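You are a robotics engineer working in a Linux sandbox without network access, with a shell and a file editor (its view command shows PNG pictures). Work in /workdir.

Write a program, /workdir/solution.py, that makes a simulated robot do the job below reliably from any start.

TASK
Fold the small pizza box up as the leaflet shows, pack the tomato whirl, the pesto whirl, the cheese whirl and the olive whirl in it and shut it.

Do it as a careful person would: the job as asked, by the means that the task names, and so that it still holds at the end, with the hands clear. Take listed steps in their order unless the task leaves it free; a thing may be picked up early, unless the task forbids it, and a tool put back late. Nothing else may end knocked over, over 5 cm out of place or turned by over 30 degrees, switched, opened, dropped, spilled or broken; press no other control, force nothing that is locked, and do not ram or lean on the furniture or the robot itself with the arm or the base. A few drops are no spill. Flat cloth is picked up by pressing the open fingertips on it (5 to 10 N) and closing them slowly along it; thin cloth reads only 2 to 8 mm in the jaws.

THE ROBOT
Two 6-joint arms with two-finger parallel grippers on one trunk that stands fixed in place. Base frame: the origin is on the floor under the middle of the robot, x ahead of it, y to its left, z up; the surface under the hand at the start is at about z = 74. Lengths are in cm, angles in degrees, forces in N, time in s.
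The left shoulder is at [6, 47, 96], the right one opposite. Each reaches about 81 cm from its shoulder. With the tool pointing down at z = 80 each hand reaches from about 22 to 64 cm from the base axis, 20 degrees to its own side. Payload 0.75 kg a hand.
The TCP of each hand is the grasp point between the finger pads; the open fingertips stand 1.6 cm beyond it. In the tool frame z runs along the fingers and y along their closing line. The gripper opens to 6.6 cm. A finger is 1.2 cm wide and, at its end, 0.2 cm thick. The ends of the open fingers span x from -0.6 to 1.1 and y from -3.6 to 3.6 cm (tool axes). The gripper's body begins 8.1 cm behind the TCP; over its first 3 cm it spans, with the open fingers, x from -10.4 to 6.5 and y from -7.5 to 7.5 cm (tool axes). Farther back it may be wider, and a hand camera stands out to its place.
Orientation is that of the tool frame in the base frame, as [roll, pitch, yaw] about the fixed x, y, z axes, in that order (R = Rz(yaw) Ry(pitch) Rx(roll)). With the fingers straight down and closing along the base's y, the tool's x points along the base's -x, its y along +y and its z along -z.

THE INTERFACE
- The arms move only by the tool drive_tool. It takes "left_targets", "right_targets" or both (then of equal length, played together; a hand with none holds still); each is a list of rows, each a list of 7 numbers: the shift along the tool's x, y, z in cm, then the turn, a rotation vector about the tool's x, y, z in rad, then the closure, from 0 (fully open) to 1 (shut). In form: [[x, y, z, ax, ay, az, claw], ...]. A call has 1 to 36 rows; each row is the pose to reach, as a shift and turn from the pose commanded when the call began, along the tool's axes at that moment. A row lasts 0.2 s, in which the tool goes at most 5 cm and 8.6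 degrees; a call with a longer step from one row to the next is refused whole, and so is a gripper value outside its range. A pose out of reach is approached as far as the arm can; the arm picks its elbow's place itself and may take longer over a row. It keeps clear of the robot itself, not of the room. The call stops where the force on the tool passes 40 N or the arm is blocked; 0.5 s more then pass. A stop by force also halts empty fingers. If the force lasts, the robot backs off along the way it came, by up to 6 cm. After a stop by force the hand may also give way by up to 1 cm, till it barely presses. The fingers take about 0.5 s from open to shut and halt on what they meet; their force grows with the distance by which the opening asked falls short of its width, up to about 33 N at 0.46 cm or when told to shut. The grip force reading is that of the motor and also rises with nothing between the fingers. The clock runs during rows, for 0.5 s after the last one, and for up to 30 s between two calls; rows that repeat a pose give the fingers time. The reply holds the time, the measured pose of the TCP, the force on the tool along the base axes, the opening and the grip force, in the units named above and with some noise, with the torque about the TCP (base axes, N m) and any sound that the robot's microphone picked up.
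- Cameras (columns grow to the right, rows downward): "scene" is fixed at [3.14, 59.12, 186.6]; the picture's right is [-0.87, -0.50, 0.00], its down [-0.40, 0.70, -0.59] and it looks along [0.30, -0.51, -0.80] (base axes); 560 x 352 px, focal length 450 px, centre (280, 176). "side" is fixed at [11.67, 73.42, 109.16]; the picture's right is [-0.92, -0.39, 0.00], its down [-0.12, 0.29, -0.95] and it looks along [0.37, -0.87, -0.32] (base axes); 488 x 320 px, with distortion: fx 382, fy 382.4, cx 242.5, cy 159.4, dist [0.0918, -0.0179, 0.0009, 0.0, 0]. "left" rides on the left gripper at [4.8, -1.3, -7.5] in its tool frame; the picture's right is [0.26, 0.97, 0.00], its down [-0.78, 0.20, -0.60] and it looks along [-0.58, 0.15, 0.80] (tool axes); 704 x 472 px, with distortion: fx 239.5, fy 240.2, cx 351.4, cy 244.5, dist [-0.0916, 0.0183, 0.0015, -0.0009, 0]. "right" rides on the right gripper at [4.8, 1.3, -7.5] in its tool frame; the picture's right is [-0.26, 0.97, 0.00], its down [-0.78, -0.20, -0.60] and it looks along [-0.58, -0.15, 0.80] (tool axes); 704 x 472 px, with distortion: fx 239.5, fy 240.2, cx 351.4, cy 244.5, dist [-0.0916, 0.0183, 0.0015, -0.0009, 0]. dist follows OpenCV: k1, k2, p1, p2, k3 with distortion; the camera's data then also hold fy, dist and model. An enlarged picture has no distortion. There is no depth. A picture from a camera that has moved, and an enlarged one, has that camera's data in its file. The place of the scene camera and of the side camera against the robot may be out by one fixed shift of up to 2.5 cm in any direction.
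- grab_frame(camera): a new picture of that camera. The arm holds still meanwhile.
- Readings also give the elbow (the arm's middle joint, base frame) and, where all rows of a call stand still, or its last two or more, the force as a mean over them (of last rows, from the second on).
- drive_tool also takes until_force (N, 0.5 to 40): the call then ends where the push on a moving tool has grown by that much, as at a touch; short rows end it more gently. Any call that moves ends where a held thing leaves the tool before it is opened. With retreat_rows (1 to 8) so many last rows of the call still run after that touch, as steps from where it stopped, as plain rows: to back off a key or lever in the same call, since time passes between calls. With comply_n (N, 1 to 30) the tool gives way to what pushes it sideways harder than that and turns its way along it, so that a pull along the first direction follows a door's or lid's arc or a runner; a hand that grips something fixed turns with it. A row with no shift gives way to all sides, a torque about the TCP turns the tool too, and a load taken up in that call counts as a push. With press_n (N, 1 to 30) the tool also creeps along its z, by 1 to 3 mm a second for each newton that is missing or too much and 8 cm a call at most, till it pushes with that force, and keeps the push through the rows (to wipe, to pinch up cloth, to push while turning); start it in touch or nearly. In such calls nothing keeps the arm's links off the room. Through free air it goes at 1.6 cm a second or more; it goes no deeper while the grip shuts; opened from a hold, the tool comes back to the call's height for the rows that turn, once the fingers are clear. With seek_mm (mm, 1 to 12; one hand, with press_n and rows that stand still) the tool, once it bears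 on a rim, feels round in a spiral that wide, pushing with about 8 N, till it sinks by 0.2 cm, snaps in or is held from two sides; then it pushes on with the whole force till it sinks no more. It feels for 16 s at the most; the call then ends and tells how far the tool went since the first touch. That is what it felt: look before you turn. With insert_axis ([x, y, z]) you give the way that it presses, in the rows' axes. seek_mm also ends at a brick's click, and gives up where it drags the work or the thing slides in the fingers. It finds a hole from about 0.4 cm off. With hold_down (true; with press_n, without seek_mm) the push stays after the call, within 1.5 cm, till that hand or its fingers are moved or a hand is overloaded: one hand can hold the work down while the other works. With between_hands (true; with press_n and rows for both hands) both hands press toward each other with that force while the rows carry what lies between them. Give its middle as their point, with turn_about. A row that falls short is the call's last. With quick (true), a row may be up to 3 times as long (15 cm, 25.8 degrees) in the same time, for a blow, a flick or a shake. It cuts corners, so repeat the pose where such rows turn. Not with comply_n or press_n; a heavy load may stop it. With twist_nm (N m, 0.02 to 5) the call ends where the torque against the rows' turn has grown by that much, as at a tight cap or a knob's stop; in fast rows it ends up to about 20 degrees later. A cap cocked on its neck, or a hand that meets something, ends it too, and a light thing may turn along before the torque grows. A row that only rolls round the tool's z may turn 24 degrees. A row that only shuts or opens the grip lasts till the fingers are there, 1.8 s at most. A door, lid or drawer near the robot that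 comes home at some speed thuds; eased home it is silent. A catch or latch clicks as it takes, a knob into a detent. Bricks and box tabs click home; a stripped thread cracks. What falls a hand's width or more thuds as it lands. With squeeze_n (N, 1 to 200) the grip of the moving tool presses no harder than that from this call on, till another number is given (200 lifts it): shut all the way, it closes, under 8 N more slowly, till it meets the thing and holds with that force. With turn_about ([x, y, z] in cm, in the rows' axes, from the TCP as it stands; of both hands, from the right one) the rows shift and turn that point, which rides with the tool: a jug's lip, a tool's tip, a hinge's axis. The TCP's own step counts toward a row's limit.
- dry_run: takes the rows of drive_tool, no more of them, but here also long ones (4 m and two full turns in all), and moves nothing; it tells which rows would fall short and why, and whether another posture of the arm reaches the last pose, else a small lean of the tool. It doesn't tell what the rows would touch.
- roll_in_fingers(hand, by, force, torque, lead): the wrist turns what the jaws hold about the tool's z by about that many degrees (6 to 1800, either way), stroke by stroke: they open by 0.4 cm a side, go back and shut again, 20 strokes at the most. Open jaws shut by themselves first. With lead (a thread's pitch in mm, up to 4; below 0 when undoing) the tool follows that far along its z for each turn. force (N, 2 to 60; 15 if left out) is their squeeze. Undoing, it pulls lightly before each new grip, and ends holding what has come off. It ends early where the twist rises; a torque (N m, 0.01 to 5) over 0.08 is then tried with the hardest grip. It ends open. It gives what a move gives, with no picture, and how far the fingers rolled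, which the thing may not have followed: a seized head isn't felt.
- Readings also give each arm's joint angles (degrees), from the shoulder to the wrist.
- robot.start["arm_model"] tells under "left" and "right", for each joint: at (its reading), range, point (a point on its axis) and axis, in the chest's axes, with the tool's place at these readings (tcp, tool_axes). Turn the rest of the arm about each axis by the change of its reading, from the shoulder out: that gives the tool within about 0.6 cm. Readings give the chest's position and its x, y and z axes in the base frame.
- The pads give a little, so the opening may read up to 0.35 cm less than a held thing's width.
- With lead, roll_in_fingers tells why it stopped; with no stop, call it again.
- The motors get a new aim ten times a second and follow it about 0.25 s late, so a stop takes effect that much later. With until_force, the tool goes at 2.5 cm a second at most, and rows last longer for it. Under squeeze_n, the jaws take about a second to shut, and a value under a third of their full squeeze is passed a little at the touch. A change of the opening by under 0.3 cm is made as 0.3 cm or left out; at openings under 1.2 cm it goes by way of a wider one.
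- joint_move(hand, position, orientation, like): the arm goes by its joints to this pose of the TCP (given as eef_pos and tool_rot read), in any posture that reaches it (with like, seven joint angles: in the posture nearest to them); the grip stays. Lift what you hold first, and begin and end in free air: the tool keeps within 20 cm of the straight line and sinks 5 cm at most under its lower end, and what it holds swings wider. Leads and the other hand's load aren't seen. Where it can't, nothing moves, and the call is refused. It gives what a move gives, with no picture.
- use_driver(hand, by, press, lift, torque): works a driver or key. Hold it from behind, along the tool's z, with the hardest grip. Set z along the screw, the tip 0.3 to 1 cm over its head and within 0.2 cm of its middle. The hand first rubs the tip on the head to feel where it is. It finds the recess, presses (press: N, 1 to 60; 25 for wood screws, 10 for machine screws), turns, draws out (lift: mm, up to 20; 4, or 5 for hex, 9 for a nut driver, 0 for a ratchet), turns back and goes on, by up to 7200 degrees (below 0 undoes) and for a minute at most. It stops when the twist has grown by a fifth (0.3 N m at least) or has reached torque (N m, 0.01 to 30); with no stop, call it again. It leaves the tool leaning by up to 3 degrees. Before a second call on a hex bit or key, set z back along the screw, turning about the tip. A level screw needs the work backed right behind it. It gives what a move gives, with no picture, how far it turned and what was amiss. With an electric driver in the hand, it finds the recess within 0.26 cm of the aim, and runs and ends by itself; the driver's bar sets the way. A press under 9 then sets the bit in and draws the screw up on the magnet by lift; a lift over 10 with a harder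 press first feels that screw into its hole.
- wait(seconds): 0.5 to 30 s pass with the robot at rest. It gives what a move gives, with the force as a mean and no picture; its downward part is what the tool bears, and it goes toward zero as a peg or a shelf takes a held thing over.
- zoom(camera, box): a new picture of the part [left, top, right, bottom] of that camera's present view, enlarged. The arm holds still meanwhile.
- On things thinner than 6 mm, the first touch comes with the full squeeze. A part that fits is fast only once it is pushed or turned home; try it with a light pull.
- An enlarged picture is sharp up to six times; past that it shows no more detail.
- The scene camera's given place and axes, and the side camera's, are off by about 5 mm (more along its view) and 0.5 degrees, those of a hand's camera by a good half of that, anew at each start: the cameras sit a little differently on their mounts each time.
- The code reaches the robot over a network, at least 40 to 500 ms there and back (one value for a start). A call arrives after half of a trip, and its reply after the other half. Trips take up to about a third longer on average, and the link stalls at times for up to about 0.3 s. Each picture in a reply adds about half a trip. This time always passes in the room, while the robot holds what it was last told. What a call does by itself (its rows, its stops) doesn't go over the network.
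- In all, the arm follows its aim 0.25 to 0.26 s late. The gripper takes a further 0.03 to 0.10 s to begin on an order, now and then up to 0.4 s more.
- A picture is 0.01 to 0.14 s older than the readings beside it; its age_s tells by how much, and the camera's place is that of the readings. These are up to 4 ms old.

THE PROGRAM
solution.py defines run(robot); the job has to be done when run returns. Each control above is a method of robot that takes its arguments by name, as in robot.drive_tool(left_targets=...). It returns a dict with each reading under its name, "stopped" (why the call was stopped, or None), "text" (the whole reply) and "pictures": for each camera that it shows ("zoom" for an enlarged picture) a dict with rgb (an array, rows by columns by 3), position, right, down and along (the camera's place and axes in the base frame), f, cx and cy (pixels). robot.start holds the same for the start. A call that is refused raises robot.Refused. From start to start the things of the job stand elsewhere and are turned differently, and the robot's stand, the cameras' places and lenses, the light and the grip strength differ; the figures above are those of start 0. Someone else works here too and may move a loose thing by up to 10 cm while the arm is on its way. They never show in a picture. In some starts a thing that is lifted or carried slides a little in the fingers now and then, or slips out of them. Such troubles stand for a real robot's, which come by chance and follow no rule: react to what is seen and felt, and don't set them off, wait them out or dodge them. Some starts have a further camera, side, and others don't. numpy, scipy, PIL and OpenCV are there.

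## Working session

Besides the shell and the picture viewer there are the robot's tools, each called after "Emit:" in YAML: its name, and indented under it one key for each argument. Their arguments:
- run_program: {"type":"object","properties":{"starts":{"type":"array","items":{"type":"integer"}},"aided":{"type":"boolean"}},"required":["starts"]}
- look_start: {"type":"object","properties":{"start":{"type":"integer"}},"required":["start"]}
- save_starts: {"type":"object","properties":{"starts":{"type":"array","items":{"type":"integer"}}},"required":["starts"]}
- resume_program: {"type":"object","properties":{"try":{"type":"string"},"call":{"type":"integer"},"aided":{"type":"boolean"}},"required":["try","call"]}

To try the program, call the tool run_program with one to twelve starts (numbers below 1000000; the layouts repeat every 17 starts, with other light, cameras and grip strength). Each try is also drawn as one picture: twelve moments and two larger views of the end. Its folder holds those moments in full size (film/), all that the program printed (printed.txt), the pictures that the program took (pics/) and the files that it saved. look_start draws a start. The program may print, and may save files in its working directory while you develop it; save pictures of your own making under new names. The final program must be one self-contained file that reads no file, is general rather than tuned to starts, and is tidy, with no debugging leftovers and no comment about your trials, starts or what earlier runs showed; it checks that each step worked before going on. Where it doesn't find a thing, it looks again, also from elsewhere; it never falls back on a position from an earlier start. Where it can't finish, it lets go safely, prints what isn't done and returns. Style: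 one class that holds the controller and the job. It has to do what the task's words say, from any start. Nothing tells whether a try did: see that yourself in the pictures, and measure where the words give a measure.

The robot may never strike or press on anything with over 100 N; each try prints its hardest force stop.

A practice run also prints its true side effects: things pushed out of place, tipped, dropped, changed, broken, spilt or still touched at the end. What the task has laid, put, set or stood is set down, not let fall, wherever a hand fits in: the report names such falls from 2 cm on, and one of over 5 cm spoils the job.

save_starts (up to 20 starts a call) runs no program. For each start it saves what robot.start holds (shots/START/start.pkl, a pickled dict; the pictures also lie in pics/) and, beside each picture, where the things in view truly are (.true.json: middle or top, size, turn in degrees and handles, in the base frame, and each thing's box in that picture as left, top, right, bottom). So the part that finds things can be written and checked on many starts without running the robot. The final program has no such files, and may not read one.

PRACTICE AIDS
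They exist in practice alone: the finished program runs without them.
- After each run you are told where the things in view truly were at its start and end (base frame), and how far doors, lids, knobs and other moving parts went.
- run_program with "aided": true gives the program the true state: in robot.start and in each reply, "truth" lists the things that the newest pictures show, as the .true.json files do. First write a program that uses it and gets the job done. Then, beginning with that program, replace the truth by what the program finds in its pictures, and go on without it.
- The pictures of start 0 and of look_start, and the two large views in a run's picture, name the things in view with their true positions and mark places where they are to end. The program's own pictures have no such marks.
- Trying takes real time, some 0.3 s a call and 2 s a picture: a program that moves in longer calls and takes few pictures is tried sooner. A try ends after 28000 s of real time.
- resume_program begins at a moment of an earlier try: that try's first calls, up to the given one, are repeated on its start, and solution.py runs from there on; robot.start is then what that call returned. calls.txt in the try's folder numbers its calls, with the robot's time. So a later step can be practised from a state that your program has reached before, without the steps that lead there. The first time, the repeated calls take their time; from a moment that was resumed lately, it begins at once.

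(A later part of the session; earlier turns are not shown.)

```bash
cd /workdir && cat p0_head.py p1_arm.py p2_box.py
```

```text
"""Fold the small pizza box as its leaflet shows, pack the four whirls in it and shut it.

Lengths are in cm, angles in degrees and forces in N. The box frame has its origin under the
middle of the base, x toward the right side wall, y toward the lid and z up.
"""
import re
from contextlib import suppress
from types import SimpleNamespace

import cv2
import numpy as np
from scipy.spatial import ConvexHull
from scipy.spatial.transform import Rotation

HANDS = ("left", "right")
UP = np.array([0.0, 0.0, 1.0])
DOWN = np.diag([-1.0, 1.0, -1.0])

# The gripper and the arm.
OPEN, HAND, REACH = 6.6, 21.6, 58.5
PARKING = {"left": (34, 36, 96), "right": (32, -28, 98)}
TIP = np.array([0.3, 0.0, 1.6])
FINGER = np.array([[1.56, 1.37, -1.4], [0.99, -0.02, 1.6], [-0.01, -0.03, 1.6], [-1.04, 0.23, -1.4]])
BODY = np.array([[0, 7.5, -8.1], [0, -7.5, -8.1], [6.5, 0, -7], [-10.4, 0, -8.1], [-6, 0, -8.1], [0, 0, -8.1]])
PLATFORM = (18.8, 85.5)
JOINTS = [0, 1, 3, 4, 5, 6]
STICTION = np.array([0.16, 1.08, 0.5, 0.18, 0.28, 0.2])
WEIGHT, WEIGHT_BEHIND = 9.5, 18.4
STIFFNESS = np.array([230.0, 205.0, 300.0, 36.0, 108.0, 36.0])

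# The blank: name, parent, a point of the crease, the way out from it, and the right half's outline.
CARD = 0.3
SPINE = [
    ("base", None, (0, 0), (0, 1), [(8.15, -8.65), (8.15, 8.65)]),
    ("front", "base", (0, -8.65), (0, -1), [(8.3, -8.65), (8.3, -13.75)]),
    ("top", "front", (0, -13.75), (0, -1), [(7.9, -13.75), (7.9, -14.5)]),
    ("inner", "top", (0, -14.5), (0, -1),
     [(7.9, -14.5), (7.6, -19.5), (6.2, -19.5), (6.1, -19.8), (2.9, -19.8), (2.8, -19.5)]),
    ("back", "base", (0, 8.65), (0, 1), [(8.15, 8.65), (8.15, 13.75)]),
    ("lid", "back", (0, 13.75), (0, 1), [(7.7, 13.75), (7.7, 14.35), (7.7, 29.3), (7.7, 30.05)]),
    ("flap", "lid", (0, 30.05), (0, 1), [(7.15, 30.05), (6.05, 34.35)]),
]
PAIRS = [
    ("side", "base", (8.15, 0), (1, 0), [(8.15, -8.33), (13.25, -8.33), (13.25, 8.33), (8.15, 8.33)]),
    ("front ear", "side", (10.8, -8.33), (0, -1),
     [(8.44, -8.33), (13.1, -8.33), (13.1, -12.4), (12.1, -14.35), (8.44, -14.35)]),
    ("back ear", "side", (10.8, 8.33), (0, 1),
     [(8.44, 8.33), (13.1, 8.33), (13.1, 12.15), (12.1, 14.15), (8.44, 14.15)]),
    ("wing", "lid", (7.7, 22), (1, 0),
     [(7.7, 14.35), (8.7, 14.6), (9.6, 15.35), (10.8, 16.8), (12, 19.1), (12, 27.75), (7.7, 29.3)]),
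]
SLOT = [(2.65, -8.33), (6.35, -8.33), (6.35, -7.87), (2.65, -7.87)]
SIDES = {"right": 1, "left": -1}

# A fingertip lifts a flat panel only if it lies square to the edge: how far to turn and lean it where it slips.
SKEW = (3.5, 4.5)

# The strip that becomes the front wall, and its shapes: flat, curled, raised, half up, sprung open and rolled in.
STRIP = ("front", "top", "inner")
SHAPES = [dict(zip(STRIP, angles)) for angles in
          ((0, 0, 0), (0, 1, 13), (15, 2, 15), (30, 4, 18), (42, 4, 18), (50, 48, 22), (51, 42, 62), (90, 85, 95))]

# The shapes of the back wall and the lid: laid back, sprung open, ajar and shut.
LIDS = [dict(back=30, lid=0), dict(back=48, lid=15), dict(back=53, lid=35), dict(back=53, lid=55, flap=70),
        dict(back=88, lid=80, flap=95), dict(back=90, lid=92, flap=88)]

# The whirls, the height at which the tray bears them, their places in the box and the way in.
WHIRL_RADIUS, WHIRL_HEIGHT, TRAY = 2.6, 2.2, 0.4
PLACES = [(2.3, 2.5), (-3.9, 2.5), (2.3, -3.7), (-3.9, -3.7)]
ENTRY = -135

# How far below a whirl's top the fingertips take it: as a rule, and where they have to stay above the tray's rim.
GRIP, SHALLOW_GRIP = 1.6, 1.1

# What is estimated: each arm's joint offsets, the box's place and turn, and the angle of each crease.
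OFFSETS = {"left": slice(0, 6), "right": slice(6, 12)}
PLACE, TURN, FOLDS = slice(12, 15), slice(15, 18), slice(18, 33)


class Stuck(Exception):
    """A step could not be done."""


class PizzaBoxJob:
    def __init__(self, robot):
        self.robot = robot
        self.reading = robot.start
        self.table, self.loose, self.limit, self.clicks, self.dropped = None, None, 60.5, 0, False
        self.missed = []
        self.random = np.random.default_rng(0)
        self.state = np.zeros(FOLDS.stop)
        self.state[PLACE], self.state[TURN] = (40, 10, 74), (0, 0, 180)
        self.spread = np.diag(np.r_[[1.5, 1.5, 1.5, 2.5, 3, 3.5] * 2, 30, 30, 0.3, 0.1, 0.1, 90, [0.2] * 15] ** 2)
        self.build_blank()
        self.arms = {hand: self.build_arm(hand) for hand in HANDS}
        for hand in HANDS:
            self.resume(hand)

    # ------------------------------------------------------------------ geometry

    @staticmethod
    def rot(axis, degrees=1.0):
        return cv2.Rodrigues(np.radians(np.asarray(axis, float) * degrees))[0]

    @staticmethod
    def rotvec(matrix):
        return Rotation.from_matrix(matrix).as_rotvec(degrees=True)

    @staticmethod
    def unit(vector):
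        return vector / (np.linalg.norm(vector, axis=-1, keepdims=True) + 1e-9)

    @staticmethod
    def wrap(degrees):
        return (degrees + 180) % 360 - 180

    def pointing(self, yaw, lean=0.0, toward=0.0):
        """Fingers down and turned by yaw, then leant so that the tips point toward an azimuth."""
        return self.rot(self.rot(UP, toward) @ [0, -1, 0], lean) @ self.rot(UP, yaw) @ DOWN

    # ------------------------------------------------------------------ the arms

    def build_arm(self, hand):
        model = self.reading["arm_model"][hand]
        chest, axes = np.array(self.reading["chest position"]), np.array(self.reading["chest axes"])
        return SimpleNamespace(
            zero=np.array(model["at"])[JOINTS],
            limits=np.array(model["range"])[JOINTS].T,
            points=np.array(model["point"])[JOINTS] @ axes + chest,
            axes=self.unit(np.array(model["axis"])[JOINTS] @ axes),
            tcp=np.array(model["tcp"]) @ axes + chest,
            frame=Rotation.from_matrix((np.array(model["tool_axes"]) @ axes).T).as_matrix(),
            gap=OPEN, mount=np.zeros(6), trust=0, cast=None, held=None)

    def joints(self, hand):
        return np.array(self.reading[hand + "_joint angles"], float)[JOINTS]

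    def forward(self, hand, joints):
        """The fingertips' middle, the tool's axes, and each joint's point and axis."""
        arm = self.arms[hand]
        turn, shift, points, axes = np.eye(3), np.zeros(3), [], []
        for point, axis, angle in zip(arm.points, arm.axes, joints - arm.zero):
            points.append(turn @ point + shift)
            axes.append(turn @ axis)
            turn = turn @ self.rot(axis, angle)
            shift = points[-1] - turn @ point
        frame = turn @ arm.frame
        return turn @ arm.tcp + shift + frame @ TIP, frame, np.array(points), np.array(axes)

    def eased(self, hand, tip, frame):
        """The tool's axes, leant about the fingertips as far as it takes to keep the wrist in reach."""
        line = tip - self.arms[hand].points[1]
        length = np.linalg.norm(line)
        most = np.arccos(np.clip((length ** 2 + HAND ** 2 - REACH ** 2) / (2 * length * HAND), -1, 1))
        lean = np.degrees(np.arccos(frame[:, 2] @ line / length) - most)
        return self.rot(self.unit(np.cross(frame[:, 2], line)), max(lean, 0)) @ frame

    def inverse(self, hand, tip, frame, seed, margin=0.0):
        """The joint readings at which the hand truly has this pose, and by how much they miss it."""
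        low, high = self.arms[hand].limits
        offsets, joints, frame = self.state[OFFSETS[hand]], np.array(seed, float), self.eased(hand, tip, frame)
        for _ in range(40):
            at, axes_now, points, axes = self.forward(hand, joints + offsets)
            error = np.r_[tip - at, 0.35 * self.rotvec(frame @ axes_now.T)]
            if np.abs(error).max() < 2e-3:
                break
            slope = np.c_[np.radians(np.cross(axes, at - points)), 0.35 * axes].T
            step = slope.T @ np.linalg.solve(slope @ slope.T + 1e-4 * np.eye(6), error)
            joints = np.clip(joints + step * min(1, 17 / np.abs(step).max()), low + margin, high - margin)
        return joints, np.linalg.norm(error)

    def posture(self, hand, goal):
        """Joint angles for a pose, found afresh, and by how much they miss it."""
        arm = self.arms[hand]
        seed = np.array([0.0, 20, 70, 0, 85, 0])
        bearing = [np.degrees(np.arctan2(*(point - arm.points[0])[1::-1]))
                   for point in (self.forward(hand, seed)[0], goal.tip - HAND * goal.frame[:, 2])]
        seed[0] = np.sign(arm.axes[0, 2]) * self.wrap(bearing[1] - bearing[0])
        return min((self.inverse(hand, goal.tip, goal.frame, seed + [0, 0, 0, 0, 0, roll], 3) for roll in (0, 110, -110)),
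                   key=lambda found: round(found[1], 1))

    def strain(self, hand, goals):
        """How awkward a path is: the worst miss, and else how near the wrist comes to the end of its roll."""
        joints, worst = self.posture(hand, goals[0])[0], 0
        for goal in goals:
            joints, miss = self.inverse(hand, goal.tip, goal.frame, joints, 3)
            worst = max(worst, 100 * miss + abs(joints[5]))
        return worst

    def pose(self, hand):
        """Where the fingertips' middle and the tool's axes truly are."""
        return self.forward(hand, self.joints(hand) + self.state[OFFSETS[hand]])[:2]

    def opening(self, hand):
        return self.reading[hand + "_opening"]

    @staticmethod
    def goal(tip=None, frame=None, gap=None, push=(0, 0, 0), finger=0.0, rest=0):
        """A pose and opening to reach, the force to exert there at this place along the jaws, and rows to stay."""
        return SimpleNamespace(tip=tip, frame=frame, gap=gap, push=np.array(push, float), finger=finger, rest=rest)

    def lead(self, hand, joints, wrench=np.zeros(6)):
        """How far the soft joints must be told ahead to bear the hand and exert this force and torque."""
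        tip, frame, points, axes = self.forward(hand, joints + self.state[OFFSETS[hand]])
        wrench = wrench + WEIGHT * np.r_[UP, np.cross(UP, WEIGHT_BEHIND * frame[:, 2])]
        return np.degrees(np.c_[np.cross(axes, tip - points), axes] @ wrench / 100 / STIFFNESS)

    def resume(self, hand):
        """Take up an arm that has been told to stay where it is."""
        arm = self.arms[hand]
        arm.aim, arm.sense, arm.load, arm.gain = self.joints(hand), np.zeros(6), np.zeros(6), 0.8
        tip, frame = self.forward(hand, arm.aim + 0.75 * self.lead(hand, arm.aim))[:2]
        arm.sent = tip - frame @ TIP, frame

    def recover(self, hand):
        """A stop of one hand leaves both told to stay where they are: give the other its push again."""
        other = HANDS[hand == "left"]
        push = self.arms[other].load[:3]
        self.resume(hand)
        self.resume(other)
        if push.any():
            self.move(other, self.goal(push=push))

    def plan(self, hand, goals, step, turn, hold):
        """Rows of joint angles, with the lead that the soft and sticky joints need to get there."""
        arm = self.arms[hand]
        offsets = self.state[OFFSETS[hand]]
        joints, sense, load, gap = arm.aim, arm.sense, arm.load, arm.gap
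        tip, frame = self.forward(hand, joints + offsets)[:2]
        rows, before = [], joints + self.lead(hand, joints, load)
        for goal in goals:
            end_tip = tip if goal.tip is None else np.array(goal.tip, float)
            end_frame = frame if goal.frame is None else goal.frame
            end_gap = gap if goal.gap is None else goal.gap
            swing = self.rotvec(end_frame @ frame.T)
            end_load = np.r_[goal.push, np.cross(end_frame[:, 1] * goal.finger, goal.push)]
            count = int(np.ceil(max(1, np.linalg.norm(end_tip - tip) / step, np.linalg.norm(swing) / turn,
                                    np.linalg.norm(end_load[:3] - load[:3]) / 5)))
            for part in np.arange(1, count + 1) / count:
                at = tip + part * (end_tip - tip)
                wrench = load + part * (end_load - load)
                reached, miss = self.inverse(hand, at, self.rot(swing, part) @ frame, joints)
                if miss > 0.5:
                    raise Stuck(f"the {hand} hand can't reach {np.round(at, 1)}")
                lead = self.lead(hand, reached, wrench)
                sense = np.clip(sense + (reached + lead - before) / 0.15, -1, 1)
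                joints, before = reached, reached + lead
                rows.append(SimpleNamespace(aim=joints, sense=sense, load=wrench, gap=gap + part * (end_gap - gap),
                                            joints=before + STICTION * sense))
            rows += rows[-1:] * goal.rest
            tip, frame, gap, load = end_tip, end_frame, end_gap, end_load
        rows += rows[-1:] * max(hold, int(gap != arm.gap))
        gaps = [arm.gap] + [row.gap for row in rows]
        return [SimpleNamespace(**{**vars(row), "gap": late}) for row, late in zip(rows, gaps)]

    def steps(self, hand, rows):
        """The tool poses to command for these rows, none too far from the one before."""
        queue, (last_tcp, last_frame) = [], self.arms[hand].sent
        for row in rows:
            tip, frame = self.forward(hand, row.joints)[:2]
            shift, swing = tip - frame @ TIP - last_tcp, self.rotvec(frame @ last_frame.T)
            count = int(np.ceil(max(1, np.linalg.norm(shift) / 4.8, np.linalg.norm(swing) / 8.3)))
            for part in np.arange(1, count + 1) / count:
                queue.append((last_tcp + part * shift, self.rot(swing, part) @ last_frame, row))
            last_tcp, last_frame = queue[-1][:2]
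        return queue

    def move(self, hand, *goals, step=2.5, turn=6.0, hold=0, carrying=False, **options):
        """Go through the goals. False if the hand was stopped on the way or lost what it was carrying."""
        arm = self.arms[hand]
        queue = self.steps(hand, self.plan(hand, goals, step, turn, hold))
        while queue:
            chunk, (origin, axes) = queue[:36], arm.sent
            rows = [np.r_[(tcp - origin) @ axes, np.radians(self.rotvec(axes.T @ frame)),
                          np.clip(1 - row.gap / OPEN, 0, 1)].tolist() for tcp, frame, row in chunk]
            self.reading = self.robot.drive_tool(**{hand + "_targets": rows}, **options)
            stopped = self.reading["stopped"]
            self.clicks += self.reading["text"].count("click")
            number = re.search(r"row (\d+)", stopped or "")
            done = min(int(number.group(1)), len(chunk)) if number else len(chunk)
            (tcp, frame, row), queue = chunk[done - 1], queue[done:]
            arm.sent, arm.aim, arm.sense, arm.load, arm.gap = (tcp, frame), row.aim, row.sense, row.load, row.gap
            if stopped:
                self.recover(hand)
                if carrying or "left the tool" not in stopped:
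                    return False
                queue = self.steps(hand, [row] + [entry[2] for entry in queue])
        return "out of reach" not in self.reading["text"]

    def go(self, hand, *goals, **options):
        if not self.move(hand, *goals, **options):
            raise Stuck(f"the {hand} hand was stopped")

    def settle(self, hand, goal, within=0.2):
        """Reach a pose in free air exactly, and learn what pose the arm was truly told."""
        arm, goals = self.arms[hand], []
        change = self.posture(hand, goal)[0] - arm.aim
        start, count = self.pose(hand)[0], int(abs(change[5]) / 60)
        for part in np.arange(1, count + 1) / (count + 1):
            midway = self.forward(hand, arm.aim + part * change + self.state[OFFSETS[hand]])[1]
            goals.append(self.goal(start + part * (goal.tip - start), midway))
        for _ in range(3):
            self.go(hand, *goals, self.goal(goal.tip, goal.frame, goal.gap), turn=8)
            goals = []
            (aimed, aimed_frame), (now, now_frame) = (self.forward(hand, q)[:2] for q in (arm.aim, self.joints(hand)))
            miss, arm.aim = np.linalg.norm(now - aimed), self.joints(hand)
            if miss > 3:
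                raise Stuck(f"the {hand} hand is held back")
            tcp, sent = arm.sent
            turned = self.rot(self.rotvec(now_frame @ aimed_frame.T), arm.gain) @ sent
            arm.sent = tcp + (sent - turned) @ TIP + arm.gain * (now - aimed), turned
            arm.gain = max(0.7 * arm.gain, 0.4)
            if miss < within:
                break

    def travel(self, hand, goal, within=0.6):
        """Go to a pose in free air, over whatever part of the box is in the way."""
        tip, card = self.pose(hand)[0], self.outline()
        apart = np.linalg.norm((card[:, None] - np.linspace(tip, goal.tip, 12))[..., :2], axis=2).min(1)
        clear = (card[:, 2] + np.select([apart < 7, apart < 13], [2.5, -2.5], -99)).max()
        if np.linalg.norm(goal.tip - tip) > 4:
            if tip[2] < clear - 0.5:
                self.go(hand, self.goal(np.r_[tip[:2], clear]))
            if goal.tip[2] < clear - 0.5:
                self.settle(hand, self.goal(np.r_[goal.tip[:2], clear], goal.frame, goal.gap), 3)
        self.settle(hand, goal, within)

    def lift(self, hand, height=10):
        self.go(hand, self.goal(), self.goal(self.pose(hand)[0] + height * UP))

    def park(self, hand):
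        place = np.array(PARKING[hand], float)
        if np.linalg.norm(self.pose(hand)[0] - place) > 3:
            self.travel(hand, self.goal(place, DOWN, OPEN), 3)

    def back_off(self, hand):
        """Open the jaws and draw the hand back and up."""
        tip, frame = self.pose(hand)
        self.arms[hand].gap = self.opening(hand)
        if tip[2] < self.outline()[:, 2].max() + 3:
            self.move(hand, self.goal(gap=min(self.opening(hand) + 2, OPEN), rest=3),
                      self.goal(tip + 5 * (UP - frame[:, 2])), step=1.5, squeeze_n=200)

    # ------------------------------------------------------------------ the box

    def build_blank(self):
        """The panels, a map of which one covers each spot of the flat blank, and points along their edges."""
        panels = [(name, parent, crease, out, np.array(half + [(-x, y) for x, y in half[::-1]], float))
                  for name, parent, crease, out, half in SPINE]
        for side, sign in SIDES.items():
            flip = np.array([sign, 1.0])
            panels += [(f"{side} {name}", f"{side} side" if parent == "side" else parent, flip * crease, flip * out,
                        flip * outline) for name, parent, crease, out, outline in PAIRS]
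        self.index = {panel[0]: i for i, panel in enumerate(panels)}
        self.parent = [self.index.get(panel[1], -1) for panel in panels]
        self.crease = np.array([[*panel[2], CARD / 2] for panel in panels])
        self.outward = np.array([[*panel[3], 0.0] for panel in panels])
        self.hinge = np.cross(self.outward, UP)
        self.carried = np.zeros((len(panels), len(panels)), bool)
        self.sheet = np.full((1200, 600), -1, np.int16)
        for i, panel in enumerate(panels):
            cv2.fillPoly(self.sheet, [np.round((panel[4] + [15, 22]) * 320).astype(np.int32)], i, shift=4)
            if i:
                self.carried[i] = self.carried[self.parent[i]]
                self.carried[i, i] = True
        loops = [(i, panel[4], 1) for i, panel in enumerate(panels)]
        loops += [(0, np.array(SLOT) * [sign, 1], -1) for sign in SIDES.values()]
        rows = []
        for i, corners, solid in loops:
            following = np.roll(corners, -1, 0)
            way = solid * np.sign(np.sum(corners[:, 0] * following[:, 1] - corners[:, 1] * following[:, 0]))
            for start, end in zip(corners, following):
                length, along = np.linalg.norm(end - start), self.unit(end - start)
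                out, count = way * np.array([along[1], -along[0]]), round(length / 0.7)
                for k in range(count):
                    point = start + (k + 0.5) / count * (end - start)
                    other = self.panel_at(point + 0.08 * out)
                    fold = -1 if other < 0 else other if self.parent[other] == i else i if self.parent[i] == other else -1
                    rows.append([i, fold, *point, 0, *along, 0, *out, 0, length / count])
        rows = np.array(rows)
        self.rim = SimpleNamespace(panel=rows[:, 0].astype(int), fold=rows[:, 1].astype(int), point=rows[:, 2:5],
                                   along=rows[:, 5:8], out=rows[:, 8:11], length=rows[:, 11])

    def panel_at(self, flat):
        cell = np.clip(np.round((flat[..., :2] + [15, 22]) * 20), 0, [599, 1199]).astype(int)
        return self.sheet[cell[..., 1], cell[..., 0]]

    def panel_frames(self, state):
        """The turn and shift that take each panel from the flat blank to its place in the room."""
        roll, pitch, yaw = state[TURN]
        turns, shifts = [self.rot([roll, pitch, 0]) @ self.rot(UP, yaw)], [state[PLACE]]
        for i, angle in list(enumerate(state[FOLDS]))[1:]:
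            parent = self.parent[i]
            turns.append(turns[parent] @ self.rot(self.hinge[i], angle))
            shifts.append(shifts[parent] + (turns[parent] - turns[i]) @ self.crease[i])
        return np.array(turns), np.array(shifts)

    def outline(self):
        """Points along the edges of all panels, in the room."""
        turns, shifts = self.panel_frames(self.state)
        return np.einsum("nij,nj->ni", turns[self.rim.panel], self.rim.point) + shifts[self.rim.panel]

    @property
    def yaw(self):
        return self.state[TURN][2]

    def way(self, x, y, z=0.0):
        """A direction of the box frame in the room."""
        return self.rot(UP, self.yaw) @ [x, y, z]

    def spot(self, x, y, z=0.0):
        """A point of the box frame in the room."""
        return self.state[PLACE] + self.way(x, y, z)

    def in_box(self, point):
        """A point of the room in the box frame."""
        return (point - self.state[PLACE]) @ self.rot(UP, self.yaw)

    def placed(self, name, flat, angles=()):
        """Where a point of a panel is, and how the panel is turned, were these creases at these angles."""
        state = self.state.copy()
        for crease, angle in dict(angles).items():
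            state[FOLDS.start + self.index[crease]] = angle
        turns, shifts = self.panel_frames(state)
        turn = turns[self.index[name]]
        return turn @ [*flat, CARD / 2] + shifts[self.index[name]], turn

    def angle(self, *names):
        return sum(self.state[FOLDS][self.index[name]] for name in names)

    def expect(self, name, angle, doubt):
        """Forget what was seen of a crease."""
        i = FOLDS.start + self.index[name]
        self.state[i] = angle
        self.spread[i], self.spread[:, i] = 0, 0
        self.spread[i, i] = doubt ** 2

    def disturb(self, shift=1.0, turn=4.0, folds=0.7):
        """Allow for the box having been touched."""
        folds = folds * np.where(self.state[FOLDS][1:] > 5, 1, 0.2)
        self.spread += np.diag(np.r_[np.zeros(12), shift, shift, 0, 0, 0, turn, 0, folds] ** 2)
```

```bash
cd /workdir && cat p3_see.py
```

```text
    # ------------------------------------------------------------------ seeing

    def take(self, hand):
        """A new picture of a hand's camera. The clearest view of the open fingers tells how the camera sits."""
        arm, picture = self.arms[hand], self.robot.grab_frame(camera=hand)["pictures"][hand]
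        if arm.trust < 0.85 and self.opening(hand) > OPEN - 0.2:
            arm.trust, arm.mount = max((arm.trust, arm.mount), self.find_mount(self.prepare(hand, picture)),
                                       key=lambda fit: fit[0])
        return self.prepare(hand, picture)

    def prepare(self, hand, picture):
        """A picture's colours and its camera's place on the tool."""
        joints = self.joints(hand)
        tip, frame = self.forward(hand, joints)[:2]
        axes = Rotation.from_matrix(np.array([picture[key] for key in ("right", "down", "along")]).T).as_matrix()
        logs = np.log(cv2.GaussianBlur(picture["rgb"].astype(np.float32), (0, 0), 0.7) + 6)
        view = SimpleNamespace(
            hand=hand, joints=joints, rgb=picture["rgb"], gap=self.opening(hand), size=np.array(logs.shape[1::-1]),
            seat=(np.array(picture["position"]) - tip) @ frame + TIP, sight=frame.T @ axes,
            focal=np.array([picture["f"], picture.get("fy") or picture["f"]]),
            centre=np.array([picture["cx"], picture["cy"]], float),
            lens=np.zeros(5) if picture.get("dist") is None else np.array(picture["dist"], float),
            light=logs.mean(2), warm=logs[..., 0] - logs[..., 2])
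        arm = self.arms[hand]
        if arm.cast is None:
            arm.cast = np.clip(np.median(view.warm[-60:, np.r_[:90, -90:0]]), -0.15, 0.15)
        view.warm -= arm.cast
        view.card = np.clip((view.warm - np.interp(view.light, np.log([190, 230]), [0.12, 0.03])) / 0.1, 0, 1)
        view.fingers = self.own_fingers(view)
        view.free = 1 - cv2.dilate(self.dark_parts(view) | view.fingers, np.ones((7, 7)))
        glare = np.interp(view.light, np.log([222, 236]), [0, 1])
        view.layers = np.dstack([view.light, view.warm, np.maximum(view.card, glare), view.free]).astype(np.float32)
        return view

    @staticmethod
    def dark_parts(view):
        """Broad, dark and colourless patches: the arms and the tray."""
        dark = ((np.abs(cv2.blur(view.warm, (3, 3))) < 0.17) & (view.light < np.log(95))).astype(np.uint8)
        dark = cv2.morphologyEx(dark, cv2.MORPH_OPEN, np.ones((3, 3)))
        dark = cv2.morphologyEx(dark, cv2.MORPH_CLOSE, np.ones((5, 5)))
        count, patches = cv2.connectedComponents(dark)
        broad = np.zeros(count, np.uint8)
        broad[np.unique(patches[cv2.morphologyEx(dark, cv2.MORPH_OPEN, np.ones((15, 15))) > 0])] = 1
        return broad[patches]

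    def own_fingers(self, view):
        mask = np.zeros(view.light.shape, np.uint8)
        camera = self.on_tool(view, self.arms[view.hand].mount)
        for sign in (1, -1):
            outer, first, second, inner = self.project(view, camera, (FINGER + [0, view.gap / 2, 0]) * [1, sign, 1])
            wedge = [first + 700 * self.unit(outer - first), first, second, second + 700 * self.unit(inner - second)]
            cv2.fillConvexPoly(mask, np.round(wedge).astype(np.int32), 1)
        held = self.arms[view.hand].held
        if held is not None:
            cv2.fillConvexPoly(mask, cv2.convexHull(np.round(self.project(view, camera, held)).astype(np.int32)), 1)
        return mask

    def on_tool(self, view, mount):
        return view.seat + mount[:3], self.rot(mount[3:]) @ view.sight

    def camera(self, view, state):
        """Where the camera truly was, its axes, and the points and axes of the joints that carried it."""
        tip, frame, points, axes = self.forward(view.hand, view.joints + state[OFFSETS[view.hand]])
        seat, sight = self.on_tool(view, self.arms[view.hand].mount)
        return tip + frame @ (seat - TIP), frame @ sight, points, axes

    @staticmethod
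    def project(view, camera, points):
        local = (points - camera[0]) @ camera[1]
        depth = np.maximum(local[..., 2], 0.05)
        x, y = local[..., 0] / depth, local[..., 1] / depth
        k1, k2, p1, p2, k3 = view.lens
        r = np.minimum(x * x + y * y, 6)
        bent = [x * k + 2 * p1 * x * y + p2 * (r + 2 * x * x), y * k + p1 * (r + 2 * y * y) + 2 * p2 * x * y]
        return np.stack(bent, -1) * view.focal + view.centre

    @staticmethod
    def sample(layer, pixels):
        pixels = np.clip(pixels, -9, 9999).astype(np.float32)
        return cv2.remap(layer, pixels[..., 0], pixels[..., 1], cv2.INTER_LINEAR)

    def find_mount(self, view):
        """How the camera sits on the hand, from the outlines of the two open fingers."""
        points, tangents = [], []
        for sign in (1, -1):
            corners = (FINGER + [0, view.gap / 2, 0]) * [1, sign, 1]
            for start, end, count in zip(corners, corners[1:], (10, 4, 10)):
                points += [start + (k + 1) / (count + 1) * (end - start) for k in range(count)]
                tangents += [sign * (end - start)] * count
        points, tangents = np.array(points), np.array(tangents)
        grey, doubt, best = np.exp(view.light), np.array([0.35, 0.35, 0.45, 0.3, 0.3, 0.3]), (-1, None)
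        for attempt in range(8):
            mount = self.random.normal(0, doubt) * (attempt > 0)
            for reach in (20, 14, 8, 5, 3, 2):
                pixels = self.project(view, self.on_tool(view, mount), points)
                along = self.unit(self.project(view, self.on_tool(view, mount), points + 0.01 * tangents) - pixels)
                normal, steps = along[:, ::-1] * [-1, 1], np.arange(-reach, reach + 0.1, 0.25)
                profile = self.sample(grey, pixels[:, None] + steps[:, None] * normal[:, None])
                rise = (profile[:, 4:] - profile[:, :-4]) / (profile[:, :-4] + 20)
                miss, strength = steps[2:-2][rise.argmax(1)], np.clip(rise.max(1) / 0.15, 0, 1)
                slope = np.array([((self.project(view, self.on_tool(view, mount + 0.01 * unit), points) - pixels)
                                   * normal).sum(1) * 100 for unit in np.eye(6)]).T
                step = np.zeros(6)
                for _ in range(4):
                    weight = strength / (1 + ((slope @ step - miss) / (0.3 * reach)) ** 2)
                    step = np.linalg.solve(slope.T @ (slope * weight[:, None]) + np.diag(doubt ** -2),
                                           slope.T @ (weight * miss) - mount / doubt ** 2)
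                mount = mount + step
            best = max(best, (weight.mean(), mount), key=lambda fit: fit[0])
        return best

    def edges(self, view, state, panels, reach):
        """Where these panels' edges should show, and how much like an edge the picture is across each."""
        rim, camera = self.rim, self.camera(view, state)
        turns, shifts = self.panel_frames(state)
        eye = np.einsum("pij,pi->pj", turns, camera[0] - shifts)
        face = CARD * (eye[:, 2] > CARD / 2)
        fold = np.where(rim.fold >= 0, state[FOLDS][rim.fold], 0)
        i = np.flatnonzero(panels[rim.panel] & ((rim.fold < 0) | (fold > 25)))
        own = rim.panel[i]
        inset = face[own] / 2 * np.tan(np.radians(np.clip(fold[i], 0, 130)) / 2)
        flat = rim.point[i] + face[own, None] * UP - inset[:, None] * rim.out[i]
        points = np.einsum("nij,nj->ni", turns[own], flat) + shifts[own]
        pixels = self.project(view, camera, points)
        local = (points[None] - shifts[:, None]) @ turns - eye[:, None]
        part = (face - eye[:, 2])[:, None] / (local[..., 2] + 1e-9)
        hidden = self.panel_at(eye[:, None] + part[..., None] * local) == np.arange(len(turns))[:, None]
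        hidden &= (part > 0) & ((1 - part) * np.linalg.norm(points - camera[0], axis=1) > 0.25)
        shown = ~hidden.any(0) & ((pixels > 4) & (pixels < view.size - 5)).all(1)
        if shown.sum() < 2:
            return None
        i, own, points, pixels = i[shown], own[shown], points[shown], pixels[shown]
        moves = np.stack([self.project(view, camera, points + 0.01 * unit) - pixels for unit in np.eye(3)], 2) * 100
        along = np.einsum("nij,njk,nk->ni", moves, turns[own], rim.along[i]) * rim.length[i, None]
        normal = self.unit(along)[:, ::-1] * [1, -1]
        slope = np.einsum("ni,nij->nj", normal, moves)
        outward = np.sign(np.einsum("nj,njk,nk->n", slope, turns[own], rim.out[i]))[:, None]
        normal, slope, steps = normal * outward, slope * outward, np.arange(-reach - 3, reach + 4)
        line = pixels[:, None] + steps[:, None] * normal[:, None]
        profile = sum(self.sample(view.layers, line + k * along[:, None]) for k in (-0.3, 0, 0.3)) / 3
        change = np.linalg.norm(profile[:, 2:, :2] - profile[:, :-2, :2], axis=2) / 0.1
        middle = change[:, 2:-2]
        peak = np.clip(middle / (np.maximum(change[:, 1:-3], change[:, 3:-1]) + 1e-6), 0, 1) ** 4
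        free = np.minimum(profile[:, :-6, 3], profile[:, 6:, 3]) > 0.99
        like = middle ** 2 / (1 + middle ** 2) * peak * (0.1 + 0.9 * profile[:, :-6, 2]) * free
        facing = (eye[own, 2] - CARD / 2) / np.linalg.norm(points - camera[0], axis=1)
        weight = np.minimum(np.linalg.norm(along, axis=1) / 10, 1) * np.minimum((facing / 0.12) ** 2, 1)
        return SimpleNamespace(own=own, points=points, pixels=pixels, slope=slope, like=like, steps=steps[3:-3],
                               weight=weight, free=free[:, reach],
                               crease=rim.fold[i] >= 0, camera=camera, turns=turns, shifts=shifts)

    def agreement(self, view, state, panels, blur=1.5):
        """The evidence for these panels being there, and how much of their edges is in view."""
        edges = self.edges(view, state, panels, int(2 * blur) + 1)
        if edges is None:
            return 0.0, 0.0
        found = (edges.like * np.exp(-0.5 * (edges.steps / blur) ** 2)).max(1)
        weight = edges.weight * edges.free * np.where(edges.crease, 0.3, 1)
        return (weight * (found - 0.3)).sum(), weight.sum()

    def refine(self, view, state, panels, blurs):
        """Pull the model's edges onto the picture's, against what was known before."""
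        prior = information = np.linalg.inv(self.spread)
        for blur in blurs:
            edges = self.edges(view, state, panels, int(2.5 * blur) + 1)
            if edges is None:
                break
            odds = edges.like * np.exp(-0.5 * (edges.steps / blur) ** 2)
            total = odds.sum(1) + 1e-9
            miss = odds @ edges.steps / total
            scatter = odds @ edges.steps ** 2 / total - miss ** 2
            weight = 0.3 * edges.weight * total / (total + 0.3) / (scatter + 0.15 * blur ** 2 + 1)

            def swing(pivots, axes):
                arms = np.cross(edges.points[:, None] - pivots, edges.slope[:, None])
                return np.radians((arms * axes).sum(2))

            creases = np.einsum("pij,pj->pi", edges.turns, self.crease) + edges.shifts
            hinges = np.einsum("pij,pj->pi", edges.turns, self.hinge)
            slope = np.zeros((len(miss), len(state)))
            slope[:, OFFSETS[view.hand]] = -swing(*edges.camera[2:])
            slope[:, PLACE] = edges.slope
            slope[:, TURN] = swing(state[PLACE], np.eye(3))
            slope[:, FOLDS] = swing(creases, hinges) * self.carried[edges.own]
            step = np.zeros(len(state))
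            for _ in range(3):
                robust = weight / (1 + ((slope @ step - miss) / (blur + 0.5)) ** 2)
                information = slope.T @ (slope * robust[:, None]) + prior
                step = np.linalg.solve(information, slope.T @ (robust * miss) + prior @ (self.state - state))
            state = state + step
        return state, information

    def surprise(self, state):
        change = state - self.state
        return change @ np.linalg.solve(self.spread, change)

    def fit(self, view, starts=()):
        """The state that best explains a picture, how sure it is, and the evidence for it."""
        doubts = np.sqrt(np.diag(self.spread)[FOLDS])
        loose = doubts > 6
        firm = ~self.carried[:, loose].any(1)
        everything = np.ones(len(loose), bool)
        if not len(starts):
            root = np.linalg.cholesky(self.spread)
            starts = [self.state + root @ self.random.normal(0, 1.2, len(root)) * (k > 0) for k in range(8)]
        fits = []
        for k, start in enumerate(starts):
            start = np.r_[start[:FOLDS.start], self.state[FOLDS]]
            state = self.refine(view, start, firm, (16, 12, 9, 6, 4, 3, 2))[0]
            evidence, amount = self.agreement(view, state, firm)
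            fits.append((evidence - 0.3 * self.surprise(state), state))
            if k >= 1 and max(fit[0] for fit in fits) > max(0.45 * amount, 25):
                break
        state = max(fits, key=lambda fit: fit[0])[1]
        for _ in range(2 if loose.sum() > 1 else 1):
            for i in np.flatnonzero(loose):
                later = loose & self.carried[:, i] & (np.arange(len(loose)) != i)
                panels = self.carried[:, i] & ~self.carried[:, later].any(1)
                mean = self.state[FOLDS][i]
                angles = np.arange(0, min(mean + 4 * doubts[i], 110), 2.5)
                scores = []
                for angle in angles:
                    state[FOLDS.start + i] = angle
                    odd = np.log1p(((angle - mean) / doubts[i]) ** 2)
                    scores.append(self.agreement(view, state, panels, 2.5)[0] - 0.5 * odd)
                state[FOLDS.start + i] = angles[np.argmax(scores)]
        state, information = self.refine(view, state, everything, (3, 2.5, 2, 1.5, 1.2))
        evidence, amount = self.agreement(view, state, everything)
        return SimpleNamespace(state=state, spread=np.linalg.inv(information), evidence=evidence, amount=amount)

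    def candidates(self, view, reach, swing):
        """Likely places of the box around the expected one, by the card's colour in and around its outline."""
        upright = np.r_[self.state[:12], 0, 0, self.state[PLACE][2], 0, 0, 0, self.state[FOLDS]]
        turns, shifts = self.panel_frames(upright)
        rim, pick = self.rim, np.flatnonzero(self.rim.fold < 0)[::3]
        points, signs = [], []
        for offset in (-1.2, 1.2):
            flat, own = rim.point[pick] + offset * rim.out[pick], rim.panel[pick]
            placed = np.einsum("nij,nj->ni", turns[own], flat) + shifts[own]
            keep = (self.panel_at(flat) < 0) & (placed[:, 2] < shifts[0][2] + 1) if offset > 0 else own >= 0
            points.append(placed[keep])
            signs.append(np.full(keep.sum(), -np.sign(offset) / max(keep.sum(), 1)))
        points, signs = np.vstack(points), np.concatenate(signs)
        card = view.card * np.clip((0.95 - view.warm) / 0.15, 0, 1)
        layer = cv2.GaussianBlur(((2 * card - 1) * view.free).astype(np.float32), (0, 0), 3)
        grid = np.arange(-reach, reach + 0.1, 1.5)
        places = np.stack(np.meshgrid(grid, grid, [0.0]), -1).reshape(-1, 3) + [*self.state[PLACE][:2], 0]
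        camera, found = self.camera(view, self.state), []
        for yaw in self.yaw + np.arange(-swing, swing + 0.1, 6):
            pixels = self.project(view, camera, points @ self.rot(UP, yaw).T + places[:, None])
            scores = self.sample(layer, pixels) @ signs
            found.append((scores.max(), *places[scores.argmax(), :2], yaw))
        starts = []
        for _, x, y, yaw in sorted(found, reverse=True)[:8]:
            starts.append(self.state.copy())
            starts[-1][[PLACE.start, PLACE.start + 1, TURN.stop - 1]] = x, y, yaw
        return starts

    def locate(self, view, shapes=(), reach=12, swing=36):
        """Update the estimate from a picture, trying each of these shapes. False if the box isn't found."""
        self.spread[OFFSETS[view.hand], OFFSETS[view.hand]] += np.diag([0.1, 0.1, 0.15, 0.3, 0.3, 0.2]) ** 2
        self.disturb(0.05, 0.2, 0.1)
        known, fits = (self.state, self.spread), []
        for moved in (False, True):
            for shape in shapes or [{}]:
                self.state, self.spread = known[0].copy(), known[1].copy()
                for name, angle in shape.items():
                    self.expect(name, angle, min(2 + angle / 2, 5.9))
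                if moved:
                    self.disturb(0.7 * reach, 0.6 * swing)
                fits.append((moved, self.fit(view, self.candidates(view, reach, swing) if moved else ())))
            best = max(fits, key=lambda fit: fit[1].evidence - 6 * fit[0])[1]
            if best.evidence >= max(0.35 * best.amount, 15):
                break
        found = best.evidence >= max(0.15 * best.amount, 8)
        self.state, self.spread = (best.state, best.spread) if found else known
        self.state[FOLDS] = np.maximum(self.state[FOLDS], -0.5)
        return found

    def look(self, hand, shapes=()):
        if not self.locate(self.take(hand), shapes):
            raise Stuck("the box isn't where it was expected")

    def overlook(self, hand, x, y):
        """A picture from high above a point, with the camera looking nearly straight down."""
        self.travel(hand, self.goal(np.array([x, y, self.state[PLACE][2] + 25]), self.pointing(0, 25, 180), OPEN), 3)
        return self.take(hand)

    def find_box(self, swing, shapes=()):
        """Look for the box from one place after another, and give the picture that shows it."""
        for x, y in ((36, 14), (44, 24), (32, 28), (44, 6)):
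            view = self.overlook("left", x, y)
            if self.locate(view, shapes, 27, swing):
                return view
        raise Stuck("the box isn't to be seen")

    def find_table(self, views):
        """The edges of the table around the blank, as outward normals and distances from the origin."""
        points = []
        for view in views:
            plane, logs, shown = self.from_above(view, self.state[PLACE], 40, self.state[PLACE][2], 0.5)
            top = (logs[..., 0] - logs[..., 2] - self.arms[view.hand].cast < -0.15) & shown
            top = cv2.morphologyEx(top.astype(np.uint8), cv2.MORPH_OPEN, np.ones((5, 5)))
            blank = cv2.dilate((self.panel_at(self.in_box(plane)) >= 0).astype(np.uint8), np.ones((7, 7)))
            patches = cv2.connectedComponents(top | blank)[1]
            points.append(plane[(patches == patches[80, 80]) & (top > 0)])
        self.table = ConvexHull(np.vstack(points + [self.outline()])[:, :2]).equations

    def find_things(self):
        """Find the blank, the table and the tray."""
        first = self.take("left")
        self.locate(first, reach=27, swing=177)
        self.find_whirls()
        self.find_table([first, self.find_box(177)])
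        self.limit = max(self.limit, self.outline()[:, 0].max() + 1)

    def from_above(self, view, middle, reach, height, pitch):
        """A picture laid on a level plane: the plane's points, their log colours, and which ones are in view."""
        grid = np.arange(-reach, reach + 0.01, pitch)
        plane = np.stack(np.broadcast_arrays(middle[0] + grid[:, None], middle[1] + grid, height), -1)
        pixels = self.project(view, self.camera(view, self.state), plane)
        logs = np.log(self.sample(cv2.GaussianBlur(view.rgb.astype(np.float32), (0, 0), 0.7), pixels) + 6)
        return plane, logs, self.sample(1.0 - view.fingers, pixels) > 0.99

    def whirls(self, view, middle, reach, height=None):
        """The whirls around a point, best first: round, golden things with a rim and a spiral."""
        height = height or self.state[PLACE][2] + TRAY + WHIRL_HEIGHT
        plane, logs, shown = self.from_above(view, middle, reach + 4, height, 0.15)
        shown = cv2.erode(shown.astype(np.float32), np.ones((5, 5)))
        x, y = np.mgrid[-28:29, -28:29] * 0.15
        radius, bearing = np.hypot(x, y), np.arctan2(y, x)

        def mean(layer, low, high, wave=1):
            ring = (radius >= low) & (radius < high)
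            return (cv2.filter2D(layer * shown, -1, ring * wave / ring.sum())
                    / np.maximum(cv2.filter2D(shown, -1, ring / ring.sum()), 0.7))

        down, across = np.gradient(cv2.GaussianBlur(logs, (0, 0), 0.7), axis=(0, 1))
        energy = (down ** 2 + across ** 2).sum(2) + 0.04 ** 2
        straight, slanted = (down ** 2 - across ** 2).sum(2) / energy, 2 * (down * across).sum(2) / energy
        spiral, rim = (mean(straight, low, high, np.cos(2 * bearing)) + mean(slanted, low, high, np.sin(2 * bearing))
                       for low, high in ((0.6, 2.2), (2.3, 2.9)))
        golden = np.clip(logs[..., :2].mean(2) - logs[..., 2] - 0.7 * self.arms[view.hand].cast, 0, 1)
        inner = mean(golden, 0, 2.5)
        score = (0.4 * spiral + 0.6 * rim + 0.5 * (inner - mean(golden, 3.4, 4.2))) * np.clip(inner / 0.4, 0, 1)
        found = []
        peaks = (score == cv2.dilate(score, np.ones((41, 41)))) & (score > 0.55)
        for i, j in np.argwhere(peaks[26:-26, 26:-26]) + 26:
            colours = logs[i - 11:i + 12, j - 11:j + 12].mean((0, 1))
            weight = np.maximum(score[i - 2:i + 3, j - 2:j + 3] - 0.9 * score[i, j], 0)[..., None]
            found.append(SimpleNamespace(top=(plane[i - 2:i + 3, j - 2:j + 3] * weight).sum((0, 1)) / weight.sum(), score=score[i, j],
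                                         red=colours[0] - colours[1], light=colours[:2].mean(), raised=False))
        return sorted(found, key=lambda whirl: -whirl.score)

    def find_raised(self, whirls, view, aside):
        """Tell by a second picture from aside which whirls lie on something, and correct their tops."""
        tip, frame = self.pose("right")
        self.travel("right", self.goal(tip + aside, frame))
        other = self.take("right")
        for whirl in whirls:
            for twin in self.whirls(other, whirl.top, 3)[:1]:
                rays = [self.camera(seen, self.state)[0] - top for seen, top in ((view, whirl.top), (other, twin.top))]
                ray, apart = rays[0] / rays[0][2], rays[0] / rays[0][2] - rays[1] / rays[1][2]
                rise = (twin.top - whirl.top) @ apart / (apart @ apart)
                if rise > 0.7:
                    whirl.top, whirl.raised = whirl.top + min(rise + 0.3, WHIRL_HEIGHT) * ray, True
        self.travel("right", self.goal(tip, frame))
```

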